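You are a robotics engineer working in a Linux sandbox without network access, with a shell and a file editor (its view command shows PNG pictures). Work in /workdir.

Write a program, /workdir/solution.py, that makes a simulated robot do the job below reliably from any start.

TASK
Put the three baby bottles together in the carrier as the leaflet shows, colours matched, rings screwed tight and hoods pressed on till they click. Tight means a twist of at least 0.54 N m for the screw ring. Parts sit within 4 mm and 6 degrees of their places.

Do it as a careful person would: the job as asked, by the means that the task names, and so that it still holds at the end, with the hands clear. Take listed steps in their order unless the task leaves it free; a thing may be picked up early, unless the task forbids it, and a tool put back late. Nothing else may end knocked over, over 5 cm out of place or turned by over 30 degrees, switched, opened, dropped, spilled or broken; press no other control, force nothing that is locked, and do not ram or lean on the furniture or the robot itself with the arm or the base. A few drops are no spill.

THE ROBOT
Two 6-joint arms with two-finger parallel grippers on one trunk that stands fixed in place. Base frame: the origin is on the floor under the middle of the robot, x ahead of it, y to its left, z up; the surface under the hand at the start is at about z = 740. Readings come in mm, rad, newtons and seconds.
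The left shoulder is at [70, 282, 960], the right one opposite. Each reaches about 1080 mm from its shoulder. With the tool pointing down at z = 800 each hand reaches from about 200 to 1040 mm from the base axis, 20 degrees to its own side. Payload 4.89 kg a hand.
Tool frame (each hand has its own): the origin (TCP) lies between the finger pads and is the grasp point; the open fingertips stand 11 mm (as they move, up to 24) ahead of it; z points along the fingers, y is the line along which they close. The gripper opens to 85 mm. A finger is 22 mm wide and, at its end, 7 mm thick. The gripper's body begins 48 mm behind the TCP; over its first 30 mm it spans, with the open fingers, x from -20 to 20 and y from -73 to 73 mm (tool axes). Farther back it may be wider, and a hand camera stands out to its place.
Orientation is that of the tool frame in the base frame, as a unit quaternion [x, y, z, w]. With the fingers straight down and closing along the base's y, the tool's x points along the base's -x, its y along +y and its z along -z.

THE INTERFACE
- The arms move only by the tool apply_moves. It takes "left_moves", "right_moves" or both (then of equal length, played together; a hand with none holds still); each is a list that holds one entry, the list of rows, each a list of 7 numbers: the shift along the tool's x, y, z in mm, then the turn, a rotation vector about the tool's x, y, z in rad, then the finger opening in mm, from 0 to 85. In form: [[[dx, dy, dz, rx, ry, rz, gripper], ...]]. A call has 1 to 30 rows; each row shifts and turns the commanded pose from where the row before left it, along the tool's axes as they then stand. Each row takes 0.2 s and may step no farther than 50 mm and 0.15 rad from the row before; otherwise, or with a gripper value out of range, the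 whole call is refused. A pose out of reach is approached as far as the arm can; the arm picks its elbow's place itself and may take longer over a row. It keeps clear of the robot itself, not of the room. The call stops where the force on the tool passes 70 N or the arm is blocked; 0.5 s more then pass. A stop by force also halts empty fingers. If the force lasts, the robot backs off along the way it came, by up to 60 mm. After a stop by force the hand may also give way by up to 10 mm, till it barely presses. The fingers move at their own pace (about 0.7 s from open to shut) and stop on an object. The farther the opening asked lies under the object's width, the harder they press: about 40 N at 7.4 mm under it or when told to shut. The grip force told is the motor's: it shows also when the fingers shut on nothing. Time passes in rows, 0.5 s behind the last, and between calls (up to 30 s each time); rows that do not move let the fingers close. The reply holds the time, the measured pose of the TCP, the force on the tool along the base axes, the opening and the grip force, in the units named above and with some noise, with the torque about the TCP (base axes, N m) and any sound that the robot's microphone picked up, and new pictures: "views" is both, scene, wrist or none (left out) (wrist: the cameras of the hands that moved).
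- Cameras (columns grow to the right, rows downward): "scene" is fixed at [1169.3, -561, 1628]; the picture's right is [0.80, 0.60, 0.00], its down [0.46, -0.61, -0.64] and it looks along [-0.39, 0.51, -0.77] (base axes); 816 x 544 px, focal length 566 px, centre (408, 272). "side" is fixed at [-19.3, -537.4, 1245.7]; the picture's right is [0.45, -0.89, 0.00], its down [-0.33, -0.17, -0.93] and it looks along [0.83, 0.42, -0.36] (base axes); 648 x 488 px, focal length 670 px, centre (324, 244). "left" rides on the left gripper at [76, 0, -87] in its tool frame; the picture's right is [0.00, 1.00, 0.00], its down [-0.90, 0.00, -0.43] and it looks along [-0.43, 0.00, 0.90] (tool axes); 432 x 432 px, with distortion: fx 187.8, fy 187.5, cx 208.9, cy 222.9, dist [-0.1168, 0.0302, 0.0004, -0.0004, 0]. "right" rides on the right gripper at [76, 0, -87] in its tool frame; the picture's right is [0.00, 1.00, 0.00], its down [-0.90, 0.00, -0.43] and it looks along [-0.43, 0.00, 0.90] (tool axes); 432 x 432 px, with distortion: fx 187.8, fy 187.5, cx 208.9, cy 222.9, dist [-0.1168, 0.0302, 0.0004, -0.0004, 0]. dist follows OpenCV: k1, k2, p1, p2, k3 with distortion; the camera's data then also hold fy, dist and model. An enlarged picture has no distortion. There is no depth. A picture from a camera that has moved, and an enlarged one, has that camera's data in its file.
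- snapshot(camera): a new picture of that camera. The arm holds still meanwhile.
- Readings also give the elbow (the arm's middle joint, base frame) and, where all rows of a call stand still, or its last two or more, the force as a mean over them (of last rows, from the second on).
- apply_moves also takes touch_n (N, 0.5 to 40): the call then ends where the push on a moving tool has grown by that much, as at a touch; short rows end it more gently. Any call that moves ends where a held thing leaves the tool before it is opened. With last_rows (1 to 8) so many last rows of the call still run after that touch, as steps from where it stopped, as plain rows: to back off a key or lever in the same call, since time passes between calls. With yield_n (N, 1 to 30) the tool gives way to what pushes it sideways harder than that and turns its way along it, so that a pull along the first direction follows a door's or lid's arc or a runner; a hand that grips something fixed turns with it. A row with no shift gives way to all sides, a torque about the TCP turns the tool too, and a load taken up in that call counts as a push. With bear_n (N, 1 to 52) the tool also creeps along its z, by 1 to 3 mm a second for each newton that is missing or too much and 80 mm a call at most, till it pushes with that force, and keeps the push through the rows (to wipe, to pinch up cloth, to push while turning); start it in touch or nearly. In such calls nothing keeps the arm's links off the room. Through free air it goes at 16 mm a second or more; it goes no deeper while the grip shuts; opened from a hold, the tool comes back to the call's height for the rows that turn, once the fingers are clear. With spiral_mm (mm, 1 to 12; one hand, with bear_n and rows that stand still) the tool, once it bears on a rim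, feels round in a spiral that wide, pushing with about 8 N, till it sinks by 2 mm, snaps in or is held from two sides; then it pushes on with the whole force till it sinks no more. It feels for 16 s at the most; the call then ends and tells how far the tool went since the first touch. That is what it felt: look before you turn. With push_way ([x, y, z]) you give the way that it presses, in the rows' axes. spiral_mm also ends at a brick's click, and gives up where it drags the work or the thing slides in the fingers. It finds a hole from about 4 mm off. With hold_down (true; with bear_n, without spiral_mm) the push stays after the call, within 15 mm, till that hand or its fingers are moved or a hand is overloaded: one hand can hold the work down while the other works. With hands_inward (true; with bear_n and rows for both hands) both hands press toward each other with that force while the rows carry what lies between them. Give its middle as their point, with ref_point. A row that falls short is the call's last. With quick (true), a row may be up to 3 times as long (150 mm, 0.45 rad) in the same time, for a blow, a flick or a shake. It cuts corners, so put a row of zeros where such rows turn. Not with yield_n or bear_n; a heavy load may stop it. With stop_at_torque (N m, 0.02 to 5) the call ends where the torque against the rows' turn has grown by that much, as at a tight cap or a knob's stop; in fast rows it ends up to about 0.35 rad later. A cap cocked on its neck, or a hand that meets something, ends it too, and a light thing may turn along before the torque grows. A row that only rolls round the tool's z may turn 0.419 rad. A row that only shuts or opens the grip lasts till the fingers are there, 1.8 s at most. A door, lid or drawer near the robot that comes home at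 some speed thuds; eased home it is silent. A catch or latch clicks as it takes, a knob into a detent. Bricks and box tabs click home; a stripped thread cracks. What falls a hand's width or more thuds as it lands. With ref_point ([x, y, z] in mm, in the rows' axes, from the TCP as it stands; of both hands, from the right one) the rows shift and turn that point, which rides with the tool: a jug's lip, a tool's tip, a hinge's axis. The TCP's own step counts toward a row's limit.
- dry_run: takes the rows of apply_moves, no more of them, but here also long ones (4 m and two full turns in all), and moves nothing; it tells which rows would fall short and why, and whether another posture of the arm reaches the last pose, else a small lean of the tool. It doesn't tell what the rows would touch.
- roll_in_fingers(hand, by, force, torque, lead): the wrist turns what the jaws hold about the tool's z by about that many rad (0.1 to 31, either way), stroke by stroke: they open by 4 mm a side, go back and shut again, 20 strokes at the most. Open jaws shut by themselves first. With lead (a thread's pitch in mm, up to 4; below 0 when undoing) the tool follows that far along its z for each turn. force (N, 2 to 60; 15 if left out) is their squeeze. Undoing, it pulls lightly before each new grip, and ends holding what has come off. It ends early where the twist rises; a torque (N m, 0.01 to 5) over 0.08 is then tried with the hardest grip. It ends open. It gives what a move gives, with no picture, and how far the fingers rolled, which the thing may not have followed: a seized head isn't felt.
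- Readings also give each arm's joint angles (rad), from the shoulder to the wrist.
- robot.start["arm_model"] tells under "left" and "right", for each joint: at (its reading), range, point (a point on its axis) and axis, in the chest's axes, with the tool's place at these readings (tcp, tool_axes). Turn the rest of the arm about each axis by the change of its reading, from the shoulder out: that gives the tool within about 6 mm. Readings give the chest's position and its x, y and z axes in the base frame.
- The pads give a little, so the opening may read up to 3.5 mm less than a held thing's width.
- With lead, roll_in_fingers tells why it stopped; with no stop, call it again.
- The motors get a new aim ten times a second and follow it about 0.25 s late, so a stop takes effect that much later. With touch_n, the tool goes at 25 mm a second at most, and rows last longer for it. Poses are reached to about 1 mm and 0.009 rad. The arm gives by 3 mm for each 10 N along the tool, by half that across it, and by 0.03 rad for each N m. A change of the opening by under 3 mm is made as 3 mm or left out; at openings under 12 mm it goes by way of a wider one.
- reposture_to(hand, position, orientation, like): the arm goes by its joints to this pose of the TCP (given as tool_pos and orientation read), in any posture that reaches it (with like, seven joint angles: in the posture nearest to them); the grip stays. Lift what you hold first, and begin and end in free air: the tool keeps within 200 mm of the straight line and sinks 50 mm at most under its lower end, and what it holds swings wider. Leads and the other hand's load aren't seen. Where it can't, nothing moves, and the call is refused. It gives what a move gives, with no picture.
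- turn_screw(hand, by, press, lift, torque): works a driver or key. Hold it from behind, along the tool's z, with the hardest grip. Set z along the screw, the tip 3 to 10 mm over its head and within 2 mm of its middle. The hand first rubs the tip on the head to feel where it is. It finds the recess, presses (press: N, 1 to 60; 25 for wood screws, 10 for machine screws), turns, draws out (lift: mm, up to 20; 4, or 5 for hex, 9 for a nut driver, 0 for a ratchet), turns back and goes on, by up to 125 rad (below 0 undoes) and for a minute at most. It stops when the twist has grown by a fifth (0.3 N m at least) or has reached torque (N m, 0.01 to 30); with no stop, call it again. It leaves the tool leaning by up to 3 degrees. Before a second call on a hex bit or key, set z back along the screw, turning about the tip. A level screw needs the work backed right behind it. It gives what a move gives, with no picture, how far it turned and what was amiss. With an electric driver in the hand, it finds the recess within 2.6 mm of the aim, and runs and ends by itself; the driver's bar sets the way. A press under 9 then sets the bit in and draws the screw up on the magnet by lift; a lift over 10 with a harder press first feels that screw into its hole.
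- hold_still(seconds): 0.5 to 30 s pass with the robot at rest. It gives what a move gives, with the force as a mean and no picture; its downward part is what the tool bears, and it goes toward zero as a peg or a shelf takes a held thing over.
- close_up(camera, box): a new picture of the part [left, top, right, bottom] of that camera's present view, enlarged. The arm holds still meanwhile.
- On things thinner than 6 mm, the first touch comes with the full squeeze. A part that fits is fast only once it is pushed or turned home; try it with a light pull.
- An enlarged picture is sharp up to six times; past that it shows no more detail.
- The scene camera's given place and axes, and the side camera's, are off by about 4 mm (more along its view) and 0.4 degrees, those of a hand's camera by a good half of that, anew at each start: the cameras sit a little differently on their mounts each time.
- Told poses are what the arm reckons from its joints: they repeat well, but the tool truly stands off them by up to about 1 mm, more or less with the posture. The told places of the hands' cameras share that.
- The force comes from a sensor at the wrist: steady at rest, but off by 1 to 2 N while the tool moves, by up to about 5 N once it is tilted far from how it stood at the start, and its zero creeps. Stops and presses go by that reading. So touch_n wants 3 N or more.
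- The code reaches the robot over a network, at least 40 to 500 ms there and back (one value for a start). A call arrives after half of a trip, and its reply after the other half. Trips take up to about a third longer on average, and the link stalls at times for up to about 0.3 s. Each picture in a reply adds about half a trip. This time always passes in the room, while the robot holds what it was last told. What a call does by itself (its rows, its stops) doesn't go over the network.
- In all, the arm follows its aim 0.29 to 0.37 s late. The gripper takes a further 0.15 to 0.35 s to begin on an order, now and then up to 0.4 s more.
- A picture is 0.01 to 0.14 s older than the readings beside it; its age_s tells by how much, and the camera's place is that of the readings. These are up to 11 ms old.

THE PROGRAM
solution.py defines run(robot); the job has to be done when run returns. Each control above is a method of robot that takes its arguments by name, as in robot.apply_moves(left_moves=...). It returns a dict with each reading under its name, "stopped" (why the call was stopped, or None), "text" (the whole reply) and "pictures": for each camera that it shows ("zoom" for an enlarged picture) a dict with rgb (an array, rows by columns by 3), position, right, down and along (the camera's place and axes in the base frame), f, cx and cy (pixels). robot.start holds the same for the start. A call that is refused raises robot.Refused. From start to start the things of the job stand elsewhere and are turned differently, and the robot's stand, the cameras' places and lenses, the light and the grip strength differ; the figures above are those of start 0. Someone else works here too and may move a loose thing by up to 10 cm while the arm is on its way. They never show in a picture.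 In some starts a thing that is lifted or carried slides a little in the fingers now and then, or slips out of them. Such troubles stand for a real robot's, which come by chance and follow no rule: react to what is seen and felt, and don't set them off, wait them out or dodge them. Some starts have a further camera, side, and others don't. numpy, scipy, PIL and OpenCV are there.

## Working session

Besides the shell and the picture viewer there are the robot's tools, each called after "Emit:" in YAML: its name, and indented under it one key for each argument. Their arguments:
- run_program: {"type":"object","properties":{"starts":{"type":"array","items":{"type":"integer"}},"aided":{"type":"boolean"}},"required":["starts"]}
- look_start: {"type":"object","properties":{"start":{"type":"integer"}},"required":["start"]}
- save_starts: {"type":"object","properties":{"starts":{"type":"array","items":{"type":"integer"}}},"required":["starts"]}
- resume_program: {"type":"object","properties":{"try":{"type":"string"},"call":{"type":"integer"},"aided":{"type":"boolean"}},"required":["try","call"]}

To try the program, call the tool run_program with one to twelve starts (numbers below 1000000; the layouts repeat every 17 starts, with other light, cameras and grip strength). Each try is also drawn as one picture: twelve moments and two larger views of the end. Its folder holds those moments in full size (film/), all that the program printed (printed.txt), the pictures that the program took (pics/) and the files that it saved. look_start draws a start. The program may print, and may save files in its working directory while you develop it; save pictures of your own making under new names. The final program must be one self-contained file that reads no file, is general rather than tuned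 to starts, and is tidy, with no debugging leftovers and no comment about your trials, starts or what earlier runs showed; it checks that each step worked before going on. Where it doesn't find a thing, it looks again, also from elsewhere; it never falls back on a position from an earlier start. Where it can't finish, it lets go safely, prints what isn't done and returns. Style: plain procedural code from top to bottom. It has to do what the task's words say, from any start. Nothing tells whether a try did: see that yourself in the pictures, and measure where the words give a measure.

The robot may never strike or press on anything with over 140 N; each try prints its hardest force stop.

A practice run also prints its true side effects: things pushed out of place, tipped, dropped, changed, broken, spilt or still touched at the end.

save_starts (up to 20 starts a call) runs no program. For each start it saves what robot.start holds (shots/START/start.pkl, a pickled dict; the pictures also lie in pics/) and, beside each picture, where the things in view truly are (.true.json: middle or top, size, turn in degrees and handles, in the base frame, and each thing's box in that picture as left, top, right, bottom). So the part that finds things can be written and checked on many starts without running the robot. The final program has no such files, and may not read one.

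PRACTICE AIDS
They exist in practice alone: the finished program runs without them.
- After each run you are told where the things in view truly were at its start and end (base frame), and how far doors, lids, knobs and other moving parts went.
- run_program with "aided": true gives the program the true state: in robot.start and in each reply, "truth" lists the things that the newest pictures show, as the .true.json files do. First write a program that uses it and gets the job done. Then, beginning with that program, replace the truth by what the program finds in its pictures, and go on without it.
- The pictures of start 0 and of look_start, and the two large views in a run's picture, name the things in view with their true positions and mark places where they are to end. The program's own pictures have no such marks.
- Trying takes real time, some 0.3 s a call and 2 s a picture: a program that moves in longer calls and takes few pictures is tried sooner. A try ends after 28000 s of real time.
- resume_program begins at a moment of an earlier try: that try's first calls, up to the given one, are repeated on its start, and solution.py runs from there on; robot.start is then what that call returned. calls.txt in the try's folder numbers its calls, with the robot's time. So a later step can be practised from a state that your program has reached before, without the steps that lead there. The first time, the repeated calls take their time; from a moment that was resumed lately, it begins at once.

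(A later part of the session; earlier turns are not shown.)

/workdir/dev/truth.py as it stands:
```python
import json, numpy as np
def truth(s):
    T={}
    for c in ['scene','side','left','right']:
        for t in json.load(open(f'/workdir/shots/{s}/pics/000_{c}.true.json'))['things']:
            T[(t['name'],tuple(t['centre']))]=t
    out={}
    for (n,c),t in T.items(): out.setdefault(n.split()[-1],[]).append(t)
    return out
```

```bash
cd /workdir && cat src/b_see.py src/c_move.py
```

```text
# ---------------------------------------------------------------- geometry

def unit(angle):
    """The level unit vector at this heading."""
    return np.array([np.cos(np.radians(angle)), np.sin(np.radians(angle)), 0.0])


def turn_matrix(rotation_vector):
    return Rotation.from_rotvec(rotation_vector).as_matrix()


def turn_onto(a, b):
    """The rotation vector of the shortest turn from one unit vector to another."""
    axis = np.cross(a, b)
    size = np.linalg.norm(axis)
    return axis * np.arctan2(size, a @ b) / max(size, 1e-9)


def hand_boxes(gap):
    """Corners of boxes that cover the gripper at this opening, in the tool frame."""
    tip, pad = np.interp(gap, [20, 35, 49, 70, 85], [24, 23.6, 21.4, 16.2, 11]), gap / 2
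    finger = [((-11, 11), (pad, pad + 8), (tip - 14, tip)),
              ((-11, 11), (pad, pad + 13), (tip - 44, tip - 14)),
              ((-18, 18), (pad - 4, pad + 28), (tip - 66, tip - 44)),
              ((-20, 20), (0, 70), (-85, -48))]
    boxes = finger + [(x, (-y[1], -y[0]), z) for x, y, z in finger]
    boxes += [((-38, 38), (-38, 38), (-240, -85)), ((-53, -30), (-16, 16), (-121, -83)),
              ((65, 98), (-13, 13), (-114, -82))]
    return np.array([[(x, y, z) for x in xs for y in ys for z in zs] for xs, ys, zs in boxes], float)


def surface_mesh(kind):
    """A grid of points on the part's coloured surface: rows up the profile, columns round it."""
    profile = np.array(PROFILES[kind], float)
    rows = [profile[0]]
    for a, b in zip(profile, profile[1:]):
        rows += list(np.linspace(a, b, int(abs(b[0] - a[0]) / 3.5) + 2)[1:])
    if kind == "carrier":
        corners = CARRIER_HALF * [[1, 1], [-1, 1], [-1, -1], [1, -1], [1, 1]]
        section = np.vstack([np.linspace(a, b, n, endpoint=False)
                             for a, b, n in zip(corners, corners[1:], (30, 14, 30, 14))])
    else:
        section = np.array([unit(a)[:2] for a in np.arange(0, 360, 7.5)])
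    section = np.vstack([section, section[:1]])
    return np.array([np.c_[section * r, np.full(len(section), z)] for z, r in rows])


MESHES = {kind: surface_mesh(kind) for kind in PROFILES}


def axes_of(pose):
    """A pose is the foot's place, a lean as a level rotation vector, and then a turn about the upright."""
    return turn_matrix(UP * pose[5]) @ turn_matrix([pose[3], pose[4], 0.0])


def placed(points, pose):
    """Points of a part in the base frame."""
    return points @ axes_of(pose).T + pose[:3]


def upright(x, y, z, heading=0.0):
    return np.array([x, y, z, 0.0, 0.0, np.radians(heading)])


def lean_of(pose):
    return np.degrees(np.arccos(np.clip(axes_of(pose)[2, 2], -1, 1)))


def has_fallen(pose):
    return lean_of(pose) > 25


def shape_of(kind, pose):
    return "whole vent" if kind == "vent" and (has_fallen(pose) or pose[2] > TABLE_Z + 60) else kind


def middle_of(kind, pose):
    """The middle of a part's coloured surface."""
    profile = PROFILES[shape_of(kind, pose)]
    return placed(UP * (profile[0][0] + profile[-1][0]) / 2, pose)


def resting(kind, spot, lean=0.0, heading=0.0):
    """The pose of a part that rests with its middle over a spot and leans toward a heading."""
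    angle = np.radians(lean)
    lowest = min(z * np.cos(angle) - r * np.sin(angle) for z, r in PROFILES[kind] + [(0, 4)])
    pose = np.array([0.0, 0.0, spot[2] - lowest, 0.0, angle, np.radians(heading)])
    pose[:2] = spot[:2] - middle_of(kind, pose)[:2]
    return pose


def doubt_for(kind, pose, shift):
    """How far each number of a pose may be off: a part that stands on the table can only have shifted."""
    if lean_of(pose) < 0.1 and pose[2] == TABLE_Z + READY[kind]:
        return shift, shift, 0, 0, 0, 0
    return shift, shift, 3, 0.07, 0.07, shift / 60


# ---------------------------------------------------------------- pictures

def project(view, points):
    """Pixels of points in the base frame."""
    seen = (points - view["position"]) @ view["axes"]
    x, y = np.moveaxis(seen[..., :2] / np.maximum(seen[..., 2:], 5.0), -1, 0)
    k1, k2, p1, p2, k3 = view["dist"]
    r2 = np.minimum(x * x + y * y, 4.0)
    gain = 1 + r2 * (k1 + r2 * (k2 + r2 * k3))
    x, y = (x * gain + 2 * p1 * x * y + p2 * (r2 + 2 * x * x),
            y * gain + 2 * p2 * x * y + p1 * (r2 + 2 * y * y))
    return np.stack([x, y], -1) * view["focal"] + view["centre"]


def point_at_height(view, pixel, z):
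    """Where the ray through a pixel meets the level z."""
    plain = (np.array(pixel, float) - view["centre"]) / view["focal"]
    plain = cv2.undistortPoints(plain.reshape(1, 1, 2), np.eye(3), view["dist"]).ravel()
    ray = view["axes"] @ np.append(plain, 1.0)
    return view["position"] + ray * (z - view["position"][2]) / min(ray[2], -1e-3)


def sample(image, pixels, outside=0.0):
    """Values of an image at pixels of any array shape."""
    flat = np.clip(pixels, -1e4, 1e4).reshape(-1, pixels.shape[-2], 2).astype(np.float32)
    values = cv2.remap(image.astype(np.float32), flat, None, cv2.INTER_LINEAR, borderValue=outside)
    return values.reshape(pixels.shape[:-1] + image.shape[2:])


def fill_hull(mask, pixels):
    hull = cv2.convexHull(np.clip(pixels, -2e3, 2e3).reshape(-1, 2).astype(np.float32))
    cv2.fillConvexPoly(mask, np.round(hull * 8).astype(np.int32), 1, shift=3)


def remounted(view, mount):
    """The view with its camera shifted and turned on the hand by the six numbers of mount."""
    tool = view["tool"][1]
    return dict(view, position=view["told"][0] + tool @ mount[:3],
                axes=turn_matrix(tool @ mount[3:]) @ view["told"][1])


def make_view(hand, picture, tool, gap):
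    """A picture with its corrected camera, balanced colours and the part that the hand hides."""
    rgb = cv2.GaussianBlur(picture["rgb"].astype(np.float32) / 255, (0, 0), 0.6)
    if hand not in state["gains"]:
        hsv = cv2.cvtColor(rgb, cv2.COLOR_RGB2HSV)
        table = rgb[(abs(hsv[..., 0] - 150) < 25) & (hsv[..., 1] > 0.17) & (hsv[..., 2] > 0.12)]
        state["gains"][hand] = TABLE_RGB / np.median(table / table[:, 1:2], axis=0)
    rgb = (rgb * state["gains"][hand]).astype(np.float32)
    view = {"rgb": rgb, "hsv": cv2.cvtColor(rgb, cv2.COLOR_RGB2HSV),
            "told": (np.array(picture["position"], float),
                     np.array([picture["right"], picture["down"], picture["along"]], float).T),
            "focal": np.array([picture["f"], picture.get("fy", picture["f"])], float),
            "centre": np.array([picture["cx"], picture["cy"]], float),
            "dist": np.array(picture.get("dist", np.zeros(5)), float),
            "tool": tool, "masks": {}}
    view = remounted(view, state["mount"][hand])
    view["hidden"] = np.zeros(rgb.shape[:2], np.uint8)
    for box in hand_boxes(gap)[:9]:
        box = box + 1.5 * np.sign(box - box.mean(axis=0))
        fill_hull(view["hidden"], project(view, box @ tool[1].T + tool[0]))
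    return view


def colour_mask(view, colour):
    """How much each pixel has the colour, from 0 to 1."""
    if colour not in view["masks"]:
        hue, saturation, value = np.moveaxis(view["hsv"], -1, 0)
        if colour == "white":
            mask = (saturation < 0.13) & (value > 0.25)
        else:
            low, high, least = HUES[colour]
            mask = ((hue - low) % 360 < high - low) & (saturation > least) & (value > 0.07)
        view["masks"][colour] = cv2.GaussianBlur(mask.astype(np.float32), (0, 0), 0.8)
    return view["masks"][colour]


def outline(view, kind, pose):
    """The part's points on its outline in the picture, their outward normals, and its mask."""
    mesh = MESHES[shape_of(kind, pose)]
    grid = project(view, placed(mesh, pose))
    quads = np.stack([grid[:-1, :-1], grid[:-1, 1:], grid[1:, 1:], grid[1:, :-1]], axis=2)
    a, b = quads[:, :, 2] - quads[:, :, 0], quads[:, :, 3] - quads[:, :, 1]
    facing = a[..., 0] * b[..., 1] < a[..., 1] * b[..., 0]
    mask = np.zeros(view["hidden"].shape, np.uint8)
    for quad in np.round(np.clip(quads[facing], -2e3, 2e3) * 8).astype(np.int32):
        cv2.fillConvexPoly(mask, quad, 1, shift=3)
    stacked = np.pad(facing, ((1, 1), (0, 0)))
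    corners = [mesh[:-1, :-1], mesh[:-1, 1:], mesh[1:, 1:], mesh[1:, :-1]]
    neighbours = [stacked[:-2], np.roll(facing, -1, 1), stacked[2:], np.roll(facing, 1, 1)]
    points, sides = [], []
    for k, neighbour in enumerate(neighbours):
        rim = facing & ~neighbour
        points.append((corners[k] + corners[(k + 1) % 4])[rim] / 2)
        sides.append((quads[:, :, (k + 1) % 4] - quads[:, :, k])[rim])
    points, sides = np.vstack(points), np.vstack(sides)
    length = np.linalg.norm(sides, axis=1)
    normals = sides[:, ::-1] * [-1, 1] / np.maximum(length, 1e-6)[:, None]
    if len(points) == 0:
        return points, normals, mask
    beyond = project(view, placed(points, pose)) + 2.0 * normals
    outer = (length > 0.2) & (sample(mask, beyond) < 0.5)
    return points[outer], normals[outer], mask


def screened(view, points):
    """Which points lie behind the carrier or the rack, as the camera sees them."""
    behind, eye = np.zeros(len(points), bool), view["position"]
    for kind, place, radius, top in obstacles():
        if kind in ("carrier", "rack"):
            crossing = eye + (points - eye) * (eye[2] - top) / np.maximum(eye[2] - points[:, 2:], 1.0)
            behind |= (points[:, 2] < top - 3) & (side_distance(crossing, kind, place) <= radius)
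    return behind


def find_edges(view, thing, pose, span):
    """For each outline point in sight, the nearest edge of the thing's colour within span mm."""
    points, normals, mask = outline(view, thing["kind"], pose)
    if len(points) < 8:
        return None
    world = placed(points, pose)
    pixels = project(view, world)
    scale = ((world - view["position"]) @ view["axes"][:, 2]) / view["focal"][0]
    steps = np.linspace(-1, 1, 41) * np.clip(span / np.median(scale), 2.0, 80.0)
    lines = pixels[:, None] + steps[:, None] * normals[:, None]
    colour = sample(colour_mask(view, thing["colour"]), lines) - 0.5
    behind = screened(view, world) & (thing["kind"] != "carrier")
    hidden = (sample(view["hidden"], lines, outside=1.0) > 0.1) | behind[:, None]
    falls = (colour[:, :-1] > 0) & (colour[:, 1:] <= 0) & ~hidden[:, :-1] & ~hidden[:, 1:]
    where = steps[:-1] + np.diff(steps) * colour[:, :-1] / np.maximum(-np.diff(colour), 1e-6)
    where = np.where(falls, where, np.inf)
    offset = np.take_along_axis(where, abs(where).argmin(axis=1)[:, None], 1)[:, 0]
    found = np.isfinite(offset)
    if np.count_nonzero(found) < 8:
        return None
    normals, pixels = normals[found], pixels[found] + offset[found, None] * normals[found]
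    fine = np.linspace(-1, 1, 13) * np.clip(0.9 / np.median(scale), 1.5, 4.0)
    slope = np.diff(sample(view["rgb"], pixels[:, None] + fine[:, None] * normals[:, None]), axis=1)
    weight = np.sum(slope ** 2, axis=2) ** 1.5 + 1e-12
    pixels = pixels + normals * (weight @ (fine[1:] + fine[:-1]) / 2 / weight.sum(axis=1))[:, None]
    return {"points": points[found], "normals": normals, "scale": scale[found], "pixels": pixels,
            "in_sight": np.count_nonzero(~hidden[:, 20]), "all": len(points), "mask": mask,
            "open": 1 - behind.mean()}


def edge_misfit(view, edges, pose):
    """How far the outline lies from the edges that were found, in mm."""
    apart = project(view, placed(edges["points"], pose)) - edges["pixels"]
    return np.sum(apart * edges["normals"], axis=1) * edges["scale"]


def softened(misfit, width):
    """Residuals for least squares in which a few far ones count little."""
    return np.sign(misfit) * np.sqrt(np.log1p((misfit / width) ** 2))


def fit_pose(view, thing, guess, doubt, spans=(12, 6, 3, 1.5)):
    """Fit the thing's outline to the picture; doubt tells how far each number of the pose may be off,
    or lists the likely changes of the pose.

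    Returns the pose and the share of the outline in sight that lies on an edge.
    """
    doubt = np.array(doubt, float)
    basis = doubt.T if doubt.ndim == 2 else np.diag(doubt)[:, doubt > 0]
    change = np.zeros(basis.shape[1])
    for span in spans:
        edges = find_edges(view, thing, guess + basis @ change, span)
        if edges is None:
            return guess, 0.0
        change = least_squares(
            lambda c: np.append(softened(edge_misfit(view, edges, guess + basis @ c), span / 3), c),
            change, method="lm", xtol=1e-3, ftol=1e-3).x
    pose = guess + basis @ change
    close = abs(edge_misfit(view, edges, pose)) < np.maximum(0.9, 1.1 * edges["scale"])
    support = np.count_nonzero(close) / max(edges["in_sight"], 0.4 * edges["all"])
    inside = (edges["mask"] > 0) & (view["hidden"] == 0)
    filled = colour_mask(view, thing["colour"])[inside].mean() if inside.any() else 0.0
    return pose, support * min(1.0, filled / (0.6 * edges["open"]))


def patches(view, colour, height, least):
    """The middle pixels of the nearby patches of a colour, of at least this many mm2 if they are at this height."""
    mask = (colour_mask(view, colour) > 0.5) & (view["hidden"] == 0)
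    _, _, stats, centres = cv2.connectedComponentsWithStats(mask.astype(np.uint8))
    found = []
    for area, centre in zip(stats[1:, cv2.CC_STAT_AREA], centres[1:]):
        sight = point_at_height(view, centre, height) - view["position"]
        size = area * (sight @ view["axes"][:, 2] / view["focal"][0]) ** 2
        if least < size < 9000 and np.linalg.norm(sight) < 400:
            found.append(centre)
    return found


def fit_patch(view, thing, pixel, floor, lean=0.0, heading=0.0):
    """Fit the thing, resting on a floor with this lean, to the patch at a pixel.  Returns pose and support."""
    kind = thing["kind"]
    pose = resting(kind, UP * floor, lean, heading)
    middle, axis = middle_of(kind, pose), axes_of(pose)[:, 2]
    spot = point_at_height(view, pixel, middle[2])
    if kind == "bottle":
        inward = np.cross(np.cross(axis, spot - view["position"]), axis)
        inward *= 19 / np.linalg.norm(inward)
        spot = point_at_height(view, pixel, middle[2] - inward[2]) + inward
    pose[:2] += (spot - middle)[:2]
    return fit_pose(view, thing, pose, doubt_for(kind, pose, 25), (18, 12, 6, 3, 1.5) if lean else (12, 6, 3, 1.5))


def body_missing(view, kind, pose):
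    """The share of bare table where a bottle's clear body would be; it tells the foot's end from the neck's."""
    if kind != "bottle":
        return 0.0
    body = np.array([21 * unit(angle) + UP * z for angle in range(0, 360, 20) for z in range(4, 50, 5)])
    return sample(colour_mask(view, "table"), project(view, placed(body, pose))).mean()


def ground_map(view, mask, z, outside=0.0):
    """A mask of the picture laid onto the table's grid at height z."""
    points = np.dstack([GRID, np.full(GRID.shape[:2], z)])
    values = sample(np.where(view["hidden"] > 0, outside, mask), project(view, points), outside)
    return np.where((points - view["position"]) @ view["axes"][:, 2] > 50, values, outside)


def in_carrier_frame(points, pose):
    return (points[..., :2] - pose[:2]) @ axes_of(pose)[:2, :2]


def detect_carrier(view):
    """The carrier in a picture, as (support, pose): a white oblong with table round it."""
    white = ground_map(view, colour_mask(view, "white"), TABLE_Z + 30, 0.5).astype(np.float32)
    table = ground_map(view, colour_mask(view, "table"), TABLE_Z + 30, 0.3).astype(np.float32)
    patch = np.dstack(np.mgrid[-45:46, -45:46]) * CELL
    best = []
    for heading in range(-175, 0, 5):
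        excess = np.max(abs(in_carrier_frame(patch, upright(0, 0, 0, heading))) - CARRIER_HALF, axis=-1)
        inside, around = excess < 0, (excess > 8) & (excess < 24)
        score = sum(cv2.filter2D(image, -1, zone / zone.sum(), borderType=cv2.BORDER_CONSTANT)
                    for image, zone in ((white, inside), (table, around)))
        best.append((score.max(), upright(*GRID.reshape(-1, 2)[score.argmax()], TABLE_Z, heading)))
    guess = max(best, key=lambda item: item[0])[1]
    return fit_pose(view, {"kind": "carrier", "colour": "white"}, guess, (30, 30, 0, 0, 0, 0.3),
                    (20, 12, 6, 3, 2))[::-1]


# ---------------------------------------------------------------- moving

def call(name, **arguments):
    """Use a control of the robot and keep the newest value of every reading."""
    try:
        reply = getattr(state["robot"], name)(**arguments)
    except state["robot"].Refused as refusal:
        raise Trouble(f"the robot refused {name}: {refusal}") from refusal
    state["reply"] = {**state["reply"], **reply}
    state["heard"] += "".join(line for line in state["reply"]["text"].splitlines() if "heard" in line)
    return state["reply"]


def reading(hand, name):
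    return state["reply"][hand + "_" + name]


def tool_pose(hand):
    return np.array(reading(hand, "tool_pos"), float), Rotation.from_quat(reading(hand, "orientation")).as_matrix()


def orientation(heading, tilt=0.0):
    """Fingers down and closing across the heading, then swung forward by the tilt."""
    return Rotation.from_euler("ZY", [heading, -tilt], degrees=True).as_matrix() @ np.diag([-1.0, 1.0, -1.0])


def play(hand, poses, **options):
    """Step the hand through poses, one row each, from the first one on.  Returns why it stopped, or None."""
    rows = [[*(a.T @ (q - p)), *Rotation.from_matrix(a.T @ b).as_rotvec(), state["opening"][hand]]
            for (p, a), (q, b) in zip(poses, poses[1:])]
    for first in range(0, len(rows), 30):
        moves = {hand + "_moves": [np.array(rows[first:first + 30], float).tolist()]}
        stopped = call("apply_moves", **moves, **options)["stopped"]
        if stopped:
            return stopped
    return None


def leg(start, goal, pace=1.0):
    """The poses of a straight, eased way to a (position, orientation) goal."""
    shift, turn = goal[0] - start[0], Rotation.from_matrix(start[1].T @ goal[1]).as_rotvec()
    count = int(max(np.linalg.norm(shift) / 30, np.linalg.norm(turn) / 0.09) / pace) + 2
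    shares = (1 - np.cos(np.linspace(0, np.pi, count + 1)[1:])) / 2
    return [(start[0] + share * shift, start[1] @ turn_matrix(share * turn)) for share in shares]


def travel(hand, *goals, pace=1.0):
    """Go through the goals, as many of them in one call as it takes."""
    poses = [tool_pose(hand)]
    for goal in goals:
        more = leg(poses[-1], goal, pace)
        if len(poses) > 1 and len(poses) + len(more) > 30:
            stopped = play(hand, poses)
            if stopped:
                return stopped
            poses = poses[-1:]
        poses += more
    return play(hand, poses + poses[-1:])


def feel_down(hand, position, axes, step=5.0):
    """Line up over a pose and go down to it, or until something is touched.  Returns whether it was."""
    start = tool_pose(hand)
    heights = np.linspace(start[0][2], position[2], int(np.ceil(abs(start[0][2] - position[2]) / step)) + 1)
    down = [(np.append(position[:2], z), axes) for z in heights]
    return play(hand, [start] + leg(start, down[0], pace=0.2) + down[1:], touch_n=5.0) is not None


def bear_down(hand, force):
    """Options for a call in which the hand pushes straight down with a force."""
    return dict(bear_n=force, push_way=(tool_pose(hand)[1].T @ -UP).tolist())


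def rise(hand, distance, opening=None):
    """Go straight up; if an opening is given, first open the fingers that far, and off what they grip."""
    start = tool_pose(hand)
    if opening:
        gripping = reading(hand, "grasp_force") > 1.0
        state["opening"][hand] = min(max(opening, gripping * reading(hand, "finger_gap") + 8), 85)
    play(hand, [start] * (3 if opening else 1) + leg(start, (start[0] + UP * distance, start[1])))


def twisted(start, centre, angle, step):
    """The poses of a clockwise turn about the upright line through centre that follows the thread."""
    poses = []
    for turned in np.linspace(0, angle, int(np.ceil(abs(angle) / step)) + 1):
        turn = turn_matrix(-UP * turned)
        poses.append((centre + turn @ (start[0] - centre) - UP * THREAD_PITCH * turned / (2 * np.pi), turn @ start[1]))
    return poses


def set_fingers(hand, opening):
    """Open or shut the fingers and return their gap.  A soft part that gives way can end a call early."""
    state["opening"][hand] = opening
    for _ in range(3):
        if not play(hand, [tool_pose(hand)] * 3):
            break
    return reading(hand, "finger_gap")
```

```bash
cd /workdir && cat dev/rel.py; echo ----; cat dev/bias.py; echo ----; cat dev/build.sh; echo ----; cat dev/resume.py; echo ----; cat dev/st.py; echo ----; cat dev/torture.py; ls dev runs | head -100
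```

```text
"""True offset of a teat from the vent and the bottle at the first touch (along the heading, across)."""
import sys,re,pickle,numpy as np
for run in sys.argv[1:]:
    meta={m['n']:m for m in pickle.load(open(f'{run}/meta.pkl','rb'))}; L=open(f'{run}/log.txt').read().split('\n'); out=[]
    for i,l in enumerate(L):
        if 'fit fit_part latex' not in l: continue
        ci=max(j for j in range(i) if 'check_load' in L[j]); m=meta[int(L[ci].split()[0][1:])]
        st=[x for x in L[ci:i] if 'touch_n' in x][1]; p=np.array(re.search(r'\[([-\d. ]+)\] F',st)[1].split(),float)
        y=m['tool'][1][:,1]; f=np.cross(y,[0,0,1]); near=lambda k:min((t for t in m['truth'] if t['name'].endswith(k)),key=lambda t:np.linalg.norm(t['centre'][:2]-p[:2]))
        T=np.array(near('teat')['centre'])+p-m['tool'][0]; V=np.array(near('tube')['centre']); Bo=np.array(near('bottle')['centre'])
        out.append(f"V{(T-V)@f:+.1f},{(T-V)@y:+.1f} B{(T-Bo)@f:+.1f},{(T-Bo)@y:+.1f} t{near('tube')['tilt']} s{re.search(r'sup (...)',l)[1]}")
    print(run[5:],*out,sep=' | ')
----
"""Errors (along the heading, across, up) of the fits round a pick-up, against the truth."""
import sys; sys.path.insert(0,'/workdir/dev')
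from ov import *
import collections,re
R=collections.defaultdict(list)
for run in sys.argv[1:]:
    meta={m['n']:m for m in pickle.load(open(f'{run}/meta.pkl','rb'))}; seen=set(); k0=0
    for l in open(f'{run}/log.txt'):
        if '> close_on' in l: k0=0
        m=re.match(r'\[(\d+) \d+\] +fit (close_on|pick_up|check_load|refit_bottle|refit_carrier|fit_part) \w+-(\w+) sup (\S+).* err \[(.*)\] tilt (\d+)',l)
        if not m or m[1] in seen: continue
        seen.add(m[1]); who=m[2]
        if who=='close_on': k0+=1; who+=str(k0)
        if int(m[6])>2 or float(m[4])<.65: continue
        e=np.array(m[5].split(),float); y=meta[int(m[1])]['tool'][1][:,1]; f=np.cross(y,[0,0,1]); f/=np.linalg.norm(f)
        if np.linalg.norm(e)<6: R[m[3],meta[int(m[1])]['hand'][0],who].append([e@f,e@y,e[2]])
for k in sorted(R):
    A=np.array(R[k])
    if len(A)>3: print(*k,len(A),'mean',A.mean(0).round(2),'sd',A.std(0).round(2))
----
cd /workdir; cat src/[a-z]_*.py > dev/clean.py; cat dev/clean.py dev/hooks.py > dev/hooked.py
----
"""resume.py RUN n [steps] [extra.py]: make solution.py go on from the state dumped at log number n, for so many steps."""
import sys,pickle,base64,zlib
run,n=sys.argv[1],int(sys.argv[2]); steps=int(sys.argv[3]) if len(sys.argv)>3 else 1
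D=pickle.load(open(f'/workdir/runs/{run}/states.pkl','rb')); assert n in D,list(D)
open('/workdir/solution.py','w').write(open('/workdir/dev/hooked.py').read()+f'''
import base64 as _b,zlib as _z
def survey(hand):
    if hand=='right': return
    s=_pk.loads(_z.decompress(_b.b64decode({base64.b64encode(zlib.compress(D[n]))!r}))); s['bare']=np.unpackbits(s['bare'])[:state['bare'].size].reshape(state['bare'].shape)>0
    state.update(s); state['racks']=things('rack'); state['robot'].start.setdefault('arm_model',{pickle.load(open('/workdir/shots/0/start.pkl','rb'))['arm_model']!r})
    for t in state['things']: t['given_up']=False
    for h in PARKED: wide_view(h)
def draw_carrier_near(): state['things']=[t for t in state['things'] if t['kind']!='rack']+state['racks']
_left=[{steps}]; _fit=fit_part
def fit_part(kind,colour):
    if built_in(kind,colour) or _left[0]<=0: return
    _fit(kind,colour); _left[0]-=1
_tig=tighten; _hood=put_hood_on
def tighten(colour):
    if _left[0]>0 and not any(t['seat'] for t in things('hood')) and things('ring',colour)[0]['pose'][2]>TABLE_Z+SEATED['ring']+2: _tig(colour); _left[0]-=1
def put_hood_on(colour):
    if _left[0]>0: _hood(colour)
'''+(open(sys.argv[4]).read() if len(sys.argv)>4 else ''))
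----
"""Load a dumped state for planning offline."""
import sys,pickle,numpy as np
exec(open('/workdir/dev/clean.py').read())
np.set_printoptions(precision=1,suppress=True,linewidth=200)
def restore(run,n):
    s=pickle.loads(pickle.load(open(f'/workdir/runs/{run}/states.pkl','rb'))[n]); s['bare']=np.unpackbits(s['bare'])[:GRID[...,0].size].reshape(GRID.shape[:2])>0
    st=pickle.load(open('/workdir/shots/0/start.pkl','rb')); state.update(s,robot=type('R',(),{'start':st}),reply=st,wide={})
def fallen(): return [t for t in state['things'] if t['pose'] is not None and lean_of(t['pose'])>8]
----


# ======== practice only: drop parts on purpose
_P=dict(bottle=.5,vent=.5,teat=.5,ring=.4,hood=.4); _arm={}; _rng=[]; _pick=pick_up; _call2=call
def pick_up(hand,thing,goal):
    _pick(hand,thing,goal)
    if not _rng: _rng.append(np.random.default_rng(int(abs(sum(state['robot'].start['left_tool_pos']))*10+abs(sum(state['robot'].start['right_tool_pos']))*1000)))
    if not thing.get('tortured') and goal[2]>TABLE_Z+3 and not has_fallen(goal):
        thing['tortured']=1
        if _rng[0].random()<_P[thing['kind']]: _arm[hand]=int(_rng[0].integers(3,14))
def call(name,**a):
    h=[h for h in _arm if h+'_moves' in a]
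    if not h: return _call2(name,**a)
    h=h[0]; rows=a[h+'_moves'][0]; k=_arm[h]
    if len(rows)<k+3 and len(rows)<12: _arm[h]=max(0,k-len(rows)); return _call2(name,**a)
    del _arm[h]; k=min(k,len(rows)-3); rows=[r[:6]+[r[6] if i<k else reading(h,'finger_gap')+16] for i,r in enumerate(rows[:k+4])]
    r=_call2(name,**{h+'_moves':[rows]}); t=state['held'][h]; _say('!!! DROP',_nm(t),k,held_pose(h)[:3])
    state['robot'].hold_still(seconds=1.5)
    T=state['robot'].snapshot(camera='scene').get('truth') or []
    _say('!!! NOW',[(x['centre'],x['tilt']) for x in T if x['name'].endswith({'vent':'tube'}.get(t['kind'],t['kind']))],'carrier',things('carrier')[0]['pose']*[1,1,1,1,1,57.3])
    r['stopped']='left the tool'; r[h+'_grasp_force']=0.0
    return r
dev:
a.png
b.png
bench.py
bias.py
build.sh
clean.py
col.py
drops.py
e1.py
e2.py
e3.py
e4.py
e5.py
e6.py
e7.py
e8.py
e9.py
ed.py
exp_head.py
geo.py
hooked.py
hooks.py
lib0.py
m0.png
m1.png
m2.png
mk.py
mock.py
mockslip.py
mont.py
orth.py
ov.py
plan.py
plantest.py
reach.py
rel.py
replay.py
resume.py
seg.sh
slid.py
sol_016.py
src_v1
src_v2
src_v3
st.py
stat.py
t1.py
t2.py
t3.py
t4.py
t5.py
tab.py
torture.py
truth.py
v1.py
v2.py

runs:
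002_start2
003_start0
004_start0
005_start0
006_start0
007_start0
008_start8
009_start8
010_start0
011_start0
012_start0
012_start10
012_start12
012_start2
012_start4
012_start7
013_start1
013_start14
013_start5
013_start8
014_start1
014_start14
015_start0
016_start1
016_start2
016_start3
016_start5
017_start1
018_start0
018_start6
019_start111
019_start113
019_start115
019_start6
020_start111
021_start200
021_start201
021_start202
021_start203
022_start204
022_start205
```

```bash
cd /workdir && cat dev/hooks.py; cat dev/mock.py | head -150; ls runs | tail -60 | tr '\n' ' '; python3 dev/rel.py runs/021_* runs/022_* runs/019_* 2>&1 | cut -c1-200
```

```text
# ======== development hooks
import pickle as _pk, sys as _sys, time as _time, traceback as _tb
_log=open('log.txt','w'); _meta=[]; _G=globals(); _run=run; _truth={}
np.set_printoptions(precision=1,suppress=True,linewidth=220)
def _n(): return getattr(state['robot'],'_n',0)
def _say(*a): print(f"[{_n()} {state['reply']['clock']:.0f}]",*a,file=_log,flush=True)
def _nm(a): return f"{a['colour']}-{a['kind']}" if isinstance(a,dict) and 'kind' in a else ('' if isinstance(a,(dict,tuple,list)) or callable(a) else str(np.round(a,1) if isinstance(a,(float,np.ndarray)) else a))
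def _trace(name):
    f=_G[name]
    def g(*a,**k):
        _say('>',name,*map(_nm,a))
        try: return f(*a,**k)
        except Trouble as e:
            if not hasattr(e,'said'): _say('!!! TROUBLE',e); e.said=1
            raise
    _G[name]=g
for _x in 'calibrate find_carrier draw_carrier_near set_aside fit_part tighten close_on put_down put_hood_on make_room pick_up'.split():
    if _x in _G: _trace(_x)
_call=call
def call(name,**a):
    r=_call(name,**a)
    if name=='apply_moves':
        h='left' if 'left_moves' in a else 'right'; o={k:v for k,v in a.items() if 'moves' not in k and k!='push_way'}
        ex=[l for l in r['text'].split('\n') if l and not l.startswith(('left_','right_','clock','chest','left joints','right joints'))]
        _say('  ',h[0],len(a[h+'_moves'][0]),o or '',np.array(r[h+'_tool_pos']),'F',np.array(r[h+'_force']),'Tz',r[h+'_ft_torque'][2],'gap',r[h+'_finger_gap'],r[h+'_grasp_force'],' | '.join(ex).split('; the commanded')[0].replace('the force on the tool changed by as much as was asked','touch')[:200])
        if r['stopped'] and 'left the tool' in r['stopped'] and state['held'][h]:
            t=state['held'][h]; _say('!!! SLIP',t and _nm(t),t and held_pose(h)); robot=state['robot']
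            if hasattr(robot,'hold_still') and 'truth' in r:
                T=robot.snapshot(camera='scene')['truth']
                _say('!!! NOW',[(x['name'],x['centre'],x['tilt']) for x in T if t and x['name'].endswith({'vent':'tube'}.get(t['kind'],t['kind']))])
    elif 'truth' in r: _truth['now']=r['truth']
    return r
_mv=make_view
def make_view(hand,picture,tool,gap):
    v=_mv(hand,picture,tool,gap); v['n']=_n()
    _meta.append(dict(n=_n(),hand=hand,tool=tool,gap=gap,mount=state['mount'][hand],gains=state['gains'][hand],cam={k:x for k,x in picture.items() if k!='rgb'},fits=[],truth=_truth.get('now')))
    return v
_fp=fit_pose
def fit_pose(view,thing,guess,doubt,*a):
    p,s=_fp(view,thing,guess,doubt,*a); who=_sys._getframe(1).f_code.co_name
    if who not in('detect','<lambda>','<listcomp>','<genexpr>'):
        if who=='look_at': who=_sys._getframe(2).f_code.co_name
        T=[t for t in _truth.get('now') or [] if thing['kind'] in t['name'].replace('vented','').replace('bottle ','')]
        err=''
        if T:
            mid=placed(UP*BULK[thing['kind']][-1][1]/2,p); t=min(T,key=lambda t:np.linalg.norm(t['centre']-mid)); err=f"err {mid-t['centre']} tilt {t['tilt']}"
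        _say('    fit',who,_nm(thing),f'sup {s:.2f}',p[:3],'d',(p-guess)*[1,1,1,57,57,57],err)
        [m for m in _meta if m['n']==view['n']][-1]['fits'].append((thing['kind'],thing['colour'],guess,doubt,p,s))
    return p,s
def run(robot):
    t=_time.process_time()
    try: _run(robot)
    except BaseException as e:
        _say('CRASH',_tb.format_exc()); print('CRASH',repr(e)[:200])
    _say('END cpu',_time.process_time()-t,{h:m*[1,1,1,57,57,57] for h,m in state['mount'].items()}); _pk.dump(_meta,open('meta.pkl','wb'))
_dumps={}
def _dump():
    _dumps[_n()]=_pk.dumps({k:v for k,v in state.items() if k not in('robot','reply','wide','bare')}|{'bare':np.packbits(state['bare'])}); _pk.dump(_dumps,open('states.pkl','wb'))
def _dumping(name):
    f=_G[name]
    def g(*a,**k): _dump(); return f(*a,**k)
    _G[name]=g
for _x in('fit_part','tighten'): _dumping(_x)
"""Kinematic stand-in for the simulator: flat pictures, no physics."""
import sys,os,pickle,numpy as np,cv2,time
sys.path.insert(0,'/workdir/dev')
from truth import truth
from scipy.spatial.transform import Rotation as Rot
M={}; exec(open('/workdir/dev/clean.py').read(),M)
RGB=dict(pink=(200,90,130),yellow=(210,170,30),blue=(50,100,190),latex=(200,150,85),green=(90,170,85),white=(190,190,190))
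WID=dict(bottle=35.4,vent=34.5,teat=18.5,ring=48.8,hood=43)
class Refused(Exception): pass
class Robot:
    Refused=Refused
    def __init__(s,n,hook=None):
        st=pickle.load(open(f'/workdir/shots/{n}/start.pkl','rb')); s.start=st; s._n=0; s.t=0; s.hook=hook; s.rng=np.random.default_rng(n)
        s.P={h:(np.array(st[h+'_tool_pos'],float),Rot.from_quat(st[h+'_orientation']).as_matrix()) for h in('left','right')}
        s.gap=dict(left=85,right=85); s.ask=dict(s.gap); s.hold=dict(left=None,right=None); s.T=[]; s.tq=0; s.bumps=set()
        for k,L in truth(n).items():
            k=k.replace('tube','vent')
            for i,t in enumerate(L):
                col={'vent':'green','teat':'latex','carrier':'white'}.get(k) or M['COLOURS'][i]
                s.T.append(dict(kind=k,colour=col,p=np.array([*t['centre'][:2],t['foot_top_z'][0]],float),R=Rot.from_euler('z',t['yaw'] if k=='carrier' else 0,degrees=True).as_matrix(),turn=0))
        s.rack=[t['p'].copy() for t in s.T if t['kind']=='vent']; s.car=[t for t in s.T if t['kind']=='carrier'][0]
        s.mount={h:s.rng.normal(size=6)*np.repeat([2,.003],3) for h in s.P}
    def pose(s,t): return np.append(t['p'],Rot.from_matrix(t['R']).as_rotvec() if t['kind']=='carrier' else M['turn_onto'](M['UP'],t['R'][:,2]) if t['R'][2,2]>-.999 else [np.pi,0,0])
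    def floor(s,t):
        near=lambda k,d:[o for o in s.T if o['kind']==k and o is not t and np.linalg.norm(o['p'][:2]-t['p'][:2])<d]
        if t['kind']=='carrier': return 740
        if t['R'][2,2]<.9:
            return M['resting'](t['kind'],np.array([0,0,740.]),np.degrees(np.arccos(np.clip(t['R'][2,2],-1,1))))[2]
        if t['kind']!='bottle' and near('bottle',3): return {'ring':841-min(6.5,t['turn']*4/6.28),'hood':849+(t['turn']==0)}.get(t['kind'],740+M['SEATED'][t['kind']])
        if t['kind']=='vent' and any(np.linalg.norm(r[:2]-t['p'][:2])<2 for r in s.rack): return 751
        q=s.car['R'].T@(t['p']-s.car['p'])
        if abs(q[0])<135 and abs(q[1])<42: return 746 if t['kind']=='bottle' and min(np.hypot(q[0]-a,q[1]) for a in(-90,0,90))<2.5 else 774
        return 740
    def reply(s,stopped=None,text=''):
        r=dict(stopped=stopped,text=text,clock=s.t,pictures={})
        for h,(p,R) in s.P.items():
            r.update({h+'_tool_pos':p.round(1).tolist(),h+'_orientation':Rot.from_matrix(R).as_quat().round(3).tolist(),h+'_force':[0,0,0],h+'_ft_torque':[0,0,round(s.tq,2)*(h=='right')],h+'_finger_gap':s.gap[h],h+'_grasp_force':20*bool(s.hold[h])})
        return r
    def fingers(s,h,g):
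        p,R=s.P[h]; s.ask[h]=g; t=s.hold[h]
        if t and g>s.gap[h]+.5:
            if not t.get('body'):
                t=t['t']; z=t['R'][:,2]
                if z[2]>.9: t['R']=M['turn_matrix'](M['turn_onto'](z,M['UP']))@t['R']
                else:
                    a=np.degrees(np.arccos(np.clip(z[2],-1,1))); b=min(M['LEANS'][t['kind']],key=lambda b:abs(a-b))
                    if abs(a-b)>12: s.bumps.add(('askew',h,s._n))
                    t['R']=M['axes_of'](M['resting'](t['kind'],t['p'],b,np.degrees(np.arctan2(z[1],z[0]))))
                if t['p'][2]-s.floor(t)>8: s.bumps.add(('drop',h,s._n))
                t['p'][2]=s.floor(t)
            s.hold[h]=None; s.tq=0
        elif t: return
        elif g<s.gap[h]:
            tip=p+R[:,2]*17; c=[]
            for t in s.T:
                q=t['R'].T@(tip-t['p'])
                if t['kind']=='carrier':
                    if np.hypot(q[0],q[1]+34.5)<6 and q[2]<34: c.append((0,t,14.8))
                elif np.hypot(*q[:2])<14 and {'vent':60}.get(t['kind'],0)<q[2]<M['BULK'][t['kind']][-1][1]+1:
                    c.append(({'ring':49,'hood':50}.get(t['kind'],30)*-1,t,51.2 if t['kind']=='bottle' and q[2]<75 else WID[t['kind']]))
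            if c:
                _,t,w=min(c,key=lambda a:a[0])
                if w>=g:
                    if t['kind']!='carrier': t['p']=t['p']-R[:,1]*((t['p']+t['R'][:,2]*(t['R'][:,2]@(tip-t['p']))-p)@R[:,1])
                    s.hold[h]=dict(t=t,p=R.T@(t['p']-p),R=R.T@t['R'],body=w==51.2 and t['R'][2,2]>.9); s.gap[h]=w; return
        s.gap[h]=g
    def apply_moves(s,left_moves=None,right_moves=None,**o):
        s._n+=1; s.t+=.7; h='left' if left_moves else 'right'; rows=np.array((left_moves or right_moves)[0]); text=''
        assert 1<=len(rows)<=30 and np.isfinite(rows).all()
        assert np.linalg.norm(rows[:,:3],axis=1).max()<=50 and np.linalg.norm(rows[:,3:6],axis=1).max()<=.15,rows
        for r in rows:
            s.t+=.2; s.fingers(h,r[6]); p,R=s.P[h]; p1,R1=p+R@r[:3],R@Rot.from_rotvec(r[3:6]).as_matrix(); k=s.hold[h]; stop=None
            if M['posture'](h,p1,R1)[0]<0: s.bumps.add(('reach',h,s._n))
            if k and not k['body']:
                t=k['t']; t['p'],t['R']=p1+R1@k['p'],R1@k['R']
                if t['kind']=='ring' and 828<t['p'][2]<843:
                    t['turn']+=max(0,r[5]); s.tq=max(0,min((t['turn']-9.1)*1.6,s.tq+r[5]*20))
                    if s.tq>o.get('stop_at_torque',9): stop='torque'
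                if t['kind']=='hood' and o.get('bear_n',0)>25: text='heard: snap'; t['turn']=1
                d=s.floor(t)-t['p'][2]
                if d>0 or 'bear_n' in o:
                    if d>8 and 'touch_n' not in o: s.bumps.add(('ram',h,s._n))
                    p1=p1+[0,0,d]; t['p'][2]+=d
                    if 'touch_n' in o: stop='touch'
            s.P[h]=p1,R1
            pts=M['hand_points'](s.gap[h])@R1.T+p1
            for t in s.T:
                if t['R'][2,2]>.9 and all(not k or k['t'] is not t for k in s.hold.values()) and not(t['kind'] in('carrier','vent') or t['kind']=='teat' and s.gap[h]<30):
                    d=M['side_distance'](pts,t['kind'],t['p'])
                    if any(((d<a-2.5)&(pts[:,2]<t['p'][2]+b-2)).any() for a,b in M['BULK'][t['kind']]): s.bumps.add((t['kind'],h,s._n))
            if s.hook: stop=s.hook(s,h) or stop
            if stop: return s.reply(stop,text)
        return s.reply(None,text)
    def picture(s,h,box=None):
        s._n+=1; s.t+=.4; p,R=s.P[h]; A=R@np.array([[0,1,0],[-.902,0,-.431],[-.431,0,.902]]).T; A/=np.linalg.norm(A,axis=0)
        c=dict(position=p+R@[76,0,-87],right=A[:,0],down=A[:,1],along=A[:,2],f=187.8,cx=208.9,cy=222.9,dist=[-.1168,.0302,0,0,0])
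        if box:
            assert box[2]>box[0] and box[3]>box[1],box
            u=cv2.undistortPoints(((np.reshape(box,(2,1,2))-[208.9,222.9])/187.8),np.eye(3),np.array(c.pop('dist')))[:,0]
            c['f']=432/np.ptp(u,axis=0).max(); c['cx'],c['cy']=216-c['f']*u.mean(0)
        v=M['remounted'](dict(told=(c['position'],A),tool=(p,R),focal=np.array([c['f']]*2),centre=np.array([c['cx'],c['cy']]),dist=np.array(c.get('dist',np.zeros(5))),hidden=np.zeros((432,432),np.uint8)),s.mount[h])
        im=np.zeros((432,432,3),np.uint8); im[:]=(88,120,101)
        def hull(P,col):
            if ((P-v['position'])@v['axes'][:,2]).min()<10: return
            m=np.zeros((432,432),np.uint8); M['fill_hull'](m,M['project'](v,P)); im[m>0]=col
        disc=lambda r,z:np.array([r*M['unit'](a)+[0,0,z] for a in range(0,360,15)])
        for r in s.rack: hull(np.vstack([disc(33,-11),disc(33,66)])+r,RGB['white'])
        for t in sorted(s.T,key=lambda t:(t['kind']!='carrier',t['p'][2]+M['PROFILES'][t['kind']][0][0]>800 and t['p'][2]+M['PROFILES'][t['kind']][0][0],-np.linalg.norm(t['p']-v['position']))):
            q=s.pose(t)
            if (t['p']-v['position'])@v['axes'][:,2]<20: continue
            w=v
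            if s.hold[h] and s.hold[h]['t'] is t and t['kind'] in M['SOFT_WIDTH']: w=dict(v,axes=(np.eye(3)-(1-s.gap[h]/M['SOFT_WIDTH'][t['kind']])*np.outer(R[:,1],R[:,1]))@v['axes'])
            if t['kind']=='bottle': hull(M['placed'](np.vstack([disc(26,0),disc(26,78),disc(17,100)]),q),(150,160,155))
            m=M['outline'](w,t['kind'],q)[2]; im[cv2.erode(m,np.ones((2,2),np.uint8))>0 if 0 else m>0]=RGB[t['colour']]
            if t['kind']=='ring' and t['R'][2,2]>.9 and t['p'][2]<800: hull(M['placed'](disc(14,20),q),(20,20,20))
            if t['kind']=='carrier' and (t['R'].T@(v['position']-t['p']))[1]<-42:
                for a,col in zip((-90,0,90),M['COLOURS']): hull(M['placed'](np.array([(a+i,-42,j) for i in(-20,20) for j in(8,26)]),q),RGB[col])
        for b in M['hand_boxes'](s.gap[h])[[0,1,2,4,5,6]]: hull(b@R.T+p,(30,30,30))
        c['rgb']=cv2.GaussianBlur(im,(0,0),.7); return c
    def snapshot(s,camera): return dict(pictures={camera:s.picture(camera)},text='',stopped=None,clock=s.t)
    def close_up(s,camera,box): return dict(pictures={'zoom':s.picture(camera,box)},text='',stopped=None,clock=s.t)
def trial(n,hook=None,tag=''):
    os.makedirs(f'/tmp/mock{n}{tag}',exist_ok=True); os.chdir(f'/tmp/mock{n}{tag}')
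    r=Robot(n,hook); M['state'].update(robot=r,reply=r.start); c0=s0=r.car['p'].copy(); G={}; exec(compile(open('/workdir/dev/hooked.py').read(),'/workdir/dev/hooked.py','exec'),G); t=time.time(); G['run'](r)
    ok=sum(t['kind']!='carrier' and abs(t['p'][2]-740-M['SEATED'][t['kind']])<.6 for t in r.T)
    print(n,tag,'seated',ok,'t',round(r.t),'calls',r._n,'real',round(time.time()-t),'carrier',(r.car['p']-c0).round()[:2],'bumps',sorted(r.bumps,key=lambda b:b[2])[:5],flush=True)
if __name__=='__main__':
    for n in sys.argv[1:]: trial(int(n))
002_start2 003_start0 004_start0 005_start0 006_start0 007_start0 008_start8 009_start8 010_start0 011_start0 012_start0 012_start10 012_start12 012_start2 012_start4 012_start7 013_start1 013_start14 013_start5 013_start8 014_start1 014_start14 015_start0 016_start1 016_start2 016_start3 016_start5 017_start1 018_start0 018_start6 019_start111 019_start113 019_start115 019_start6 020_start111 021_start200 021_start201 021_start202 021_start203 022_start204 022_start205 022_start206 022_start207 023_start205 024_start205 025_start205 021_start200 | V+0.8,-0.9 B-0.6,-0.6 t0 s0.9 | V-0.2,-1.8 B-1.6,-1.3 t0 s1.0 | V+1.8,-0.1 B+0.9,-0.5 t0 s1.0
021_start201 | V+1.9,-0.4 B+1.9,-0.5 t0 s0.9 | V-0.1,-0.7 B-0.5,+0.2 t0 s0.0 | V+1.0,-0.3 B+0.6,+0.6 t0 s0.9
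021_start202 | V+0.5,-0.2 B+0.5,-0.2 t0 s1.0 | V+0.9,-0.2 B+0.9,-0.2 t0 s1.0 | V+1.1,-0.1 B+1.1,-0.0 t0 s1.0
021_start203 | V+1.2,-0.9 B-0.1,-0.6 t0 s1.0 | V-0.5,+0.9 B+0.9,+0.5 t0 s1.0 | V-0.5,-1.2 B-0.5,-1.3 t0 s1.0
022_start204 | V+2.2,+2.2 B+1.4,+1.8 t0 s1.0 | V+0.4,+1.6 B-0.5,+1.2 t0 s1.0
022_start205 | V+2.5,-0.0 B+1.2,+0.2 t0 s0.5 | V-0.5,+1.4 B+0.9,+1.4 t0 s0.9 | V+1.9,+0.1 B+1.0,-0.4 t0 s0.0
Traceback (most recent call last):
  File "/workdir/dev/rel.py", line 10, in <module>
    T=np.array(near('teat')['centre'])+p-m['tool'][0]; V=np.array(near('tube')['centre']); Bo=np.array(near('bottle')['centre'])
               ~~~~^^^^^^^^
  File "/workdir/dev/rel.py", line 9, in <lambda>
    y=m['tool'][1][:,1]; f=np.cross(y,[0,0,1]); near=lambda k:min((t for t in m['truth'] if t['name'].endswith(k)),key=lambda t:np.linalg.norm(t['centre'][:2]-p[:2]))
                                                              ~~~^^^^^^^^^^^^^^^^^^^^^^^^^^^^^^^^^^^^^^^^^^^^^^^^^^^^^^^^^^^^^^^^^^^^^^^^^^^^^^^^^^^^^^^^^^^^^^^^^^^^^
ValueError: min() iterable argument is empty
```

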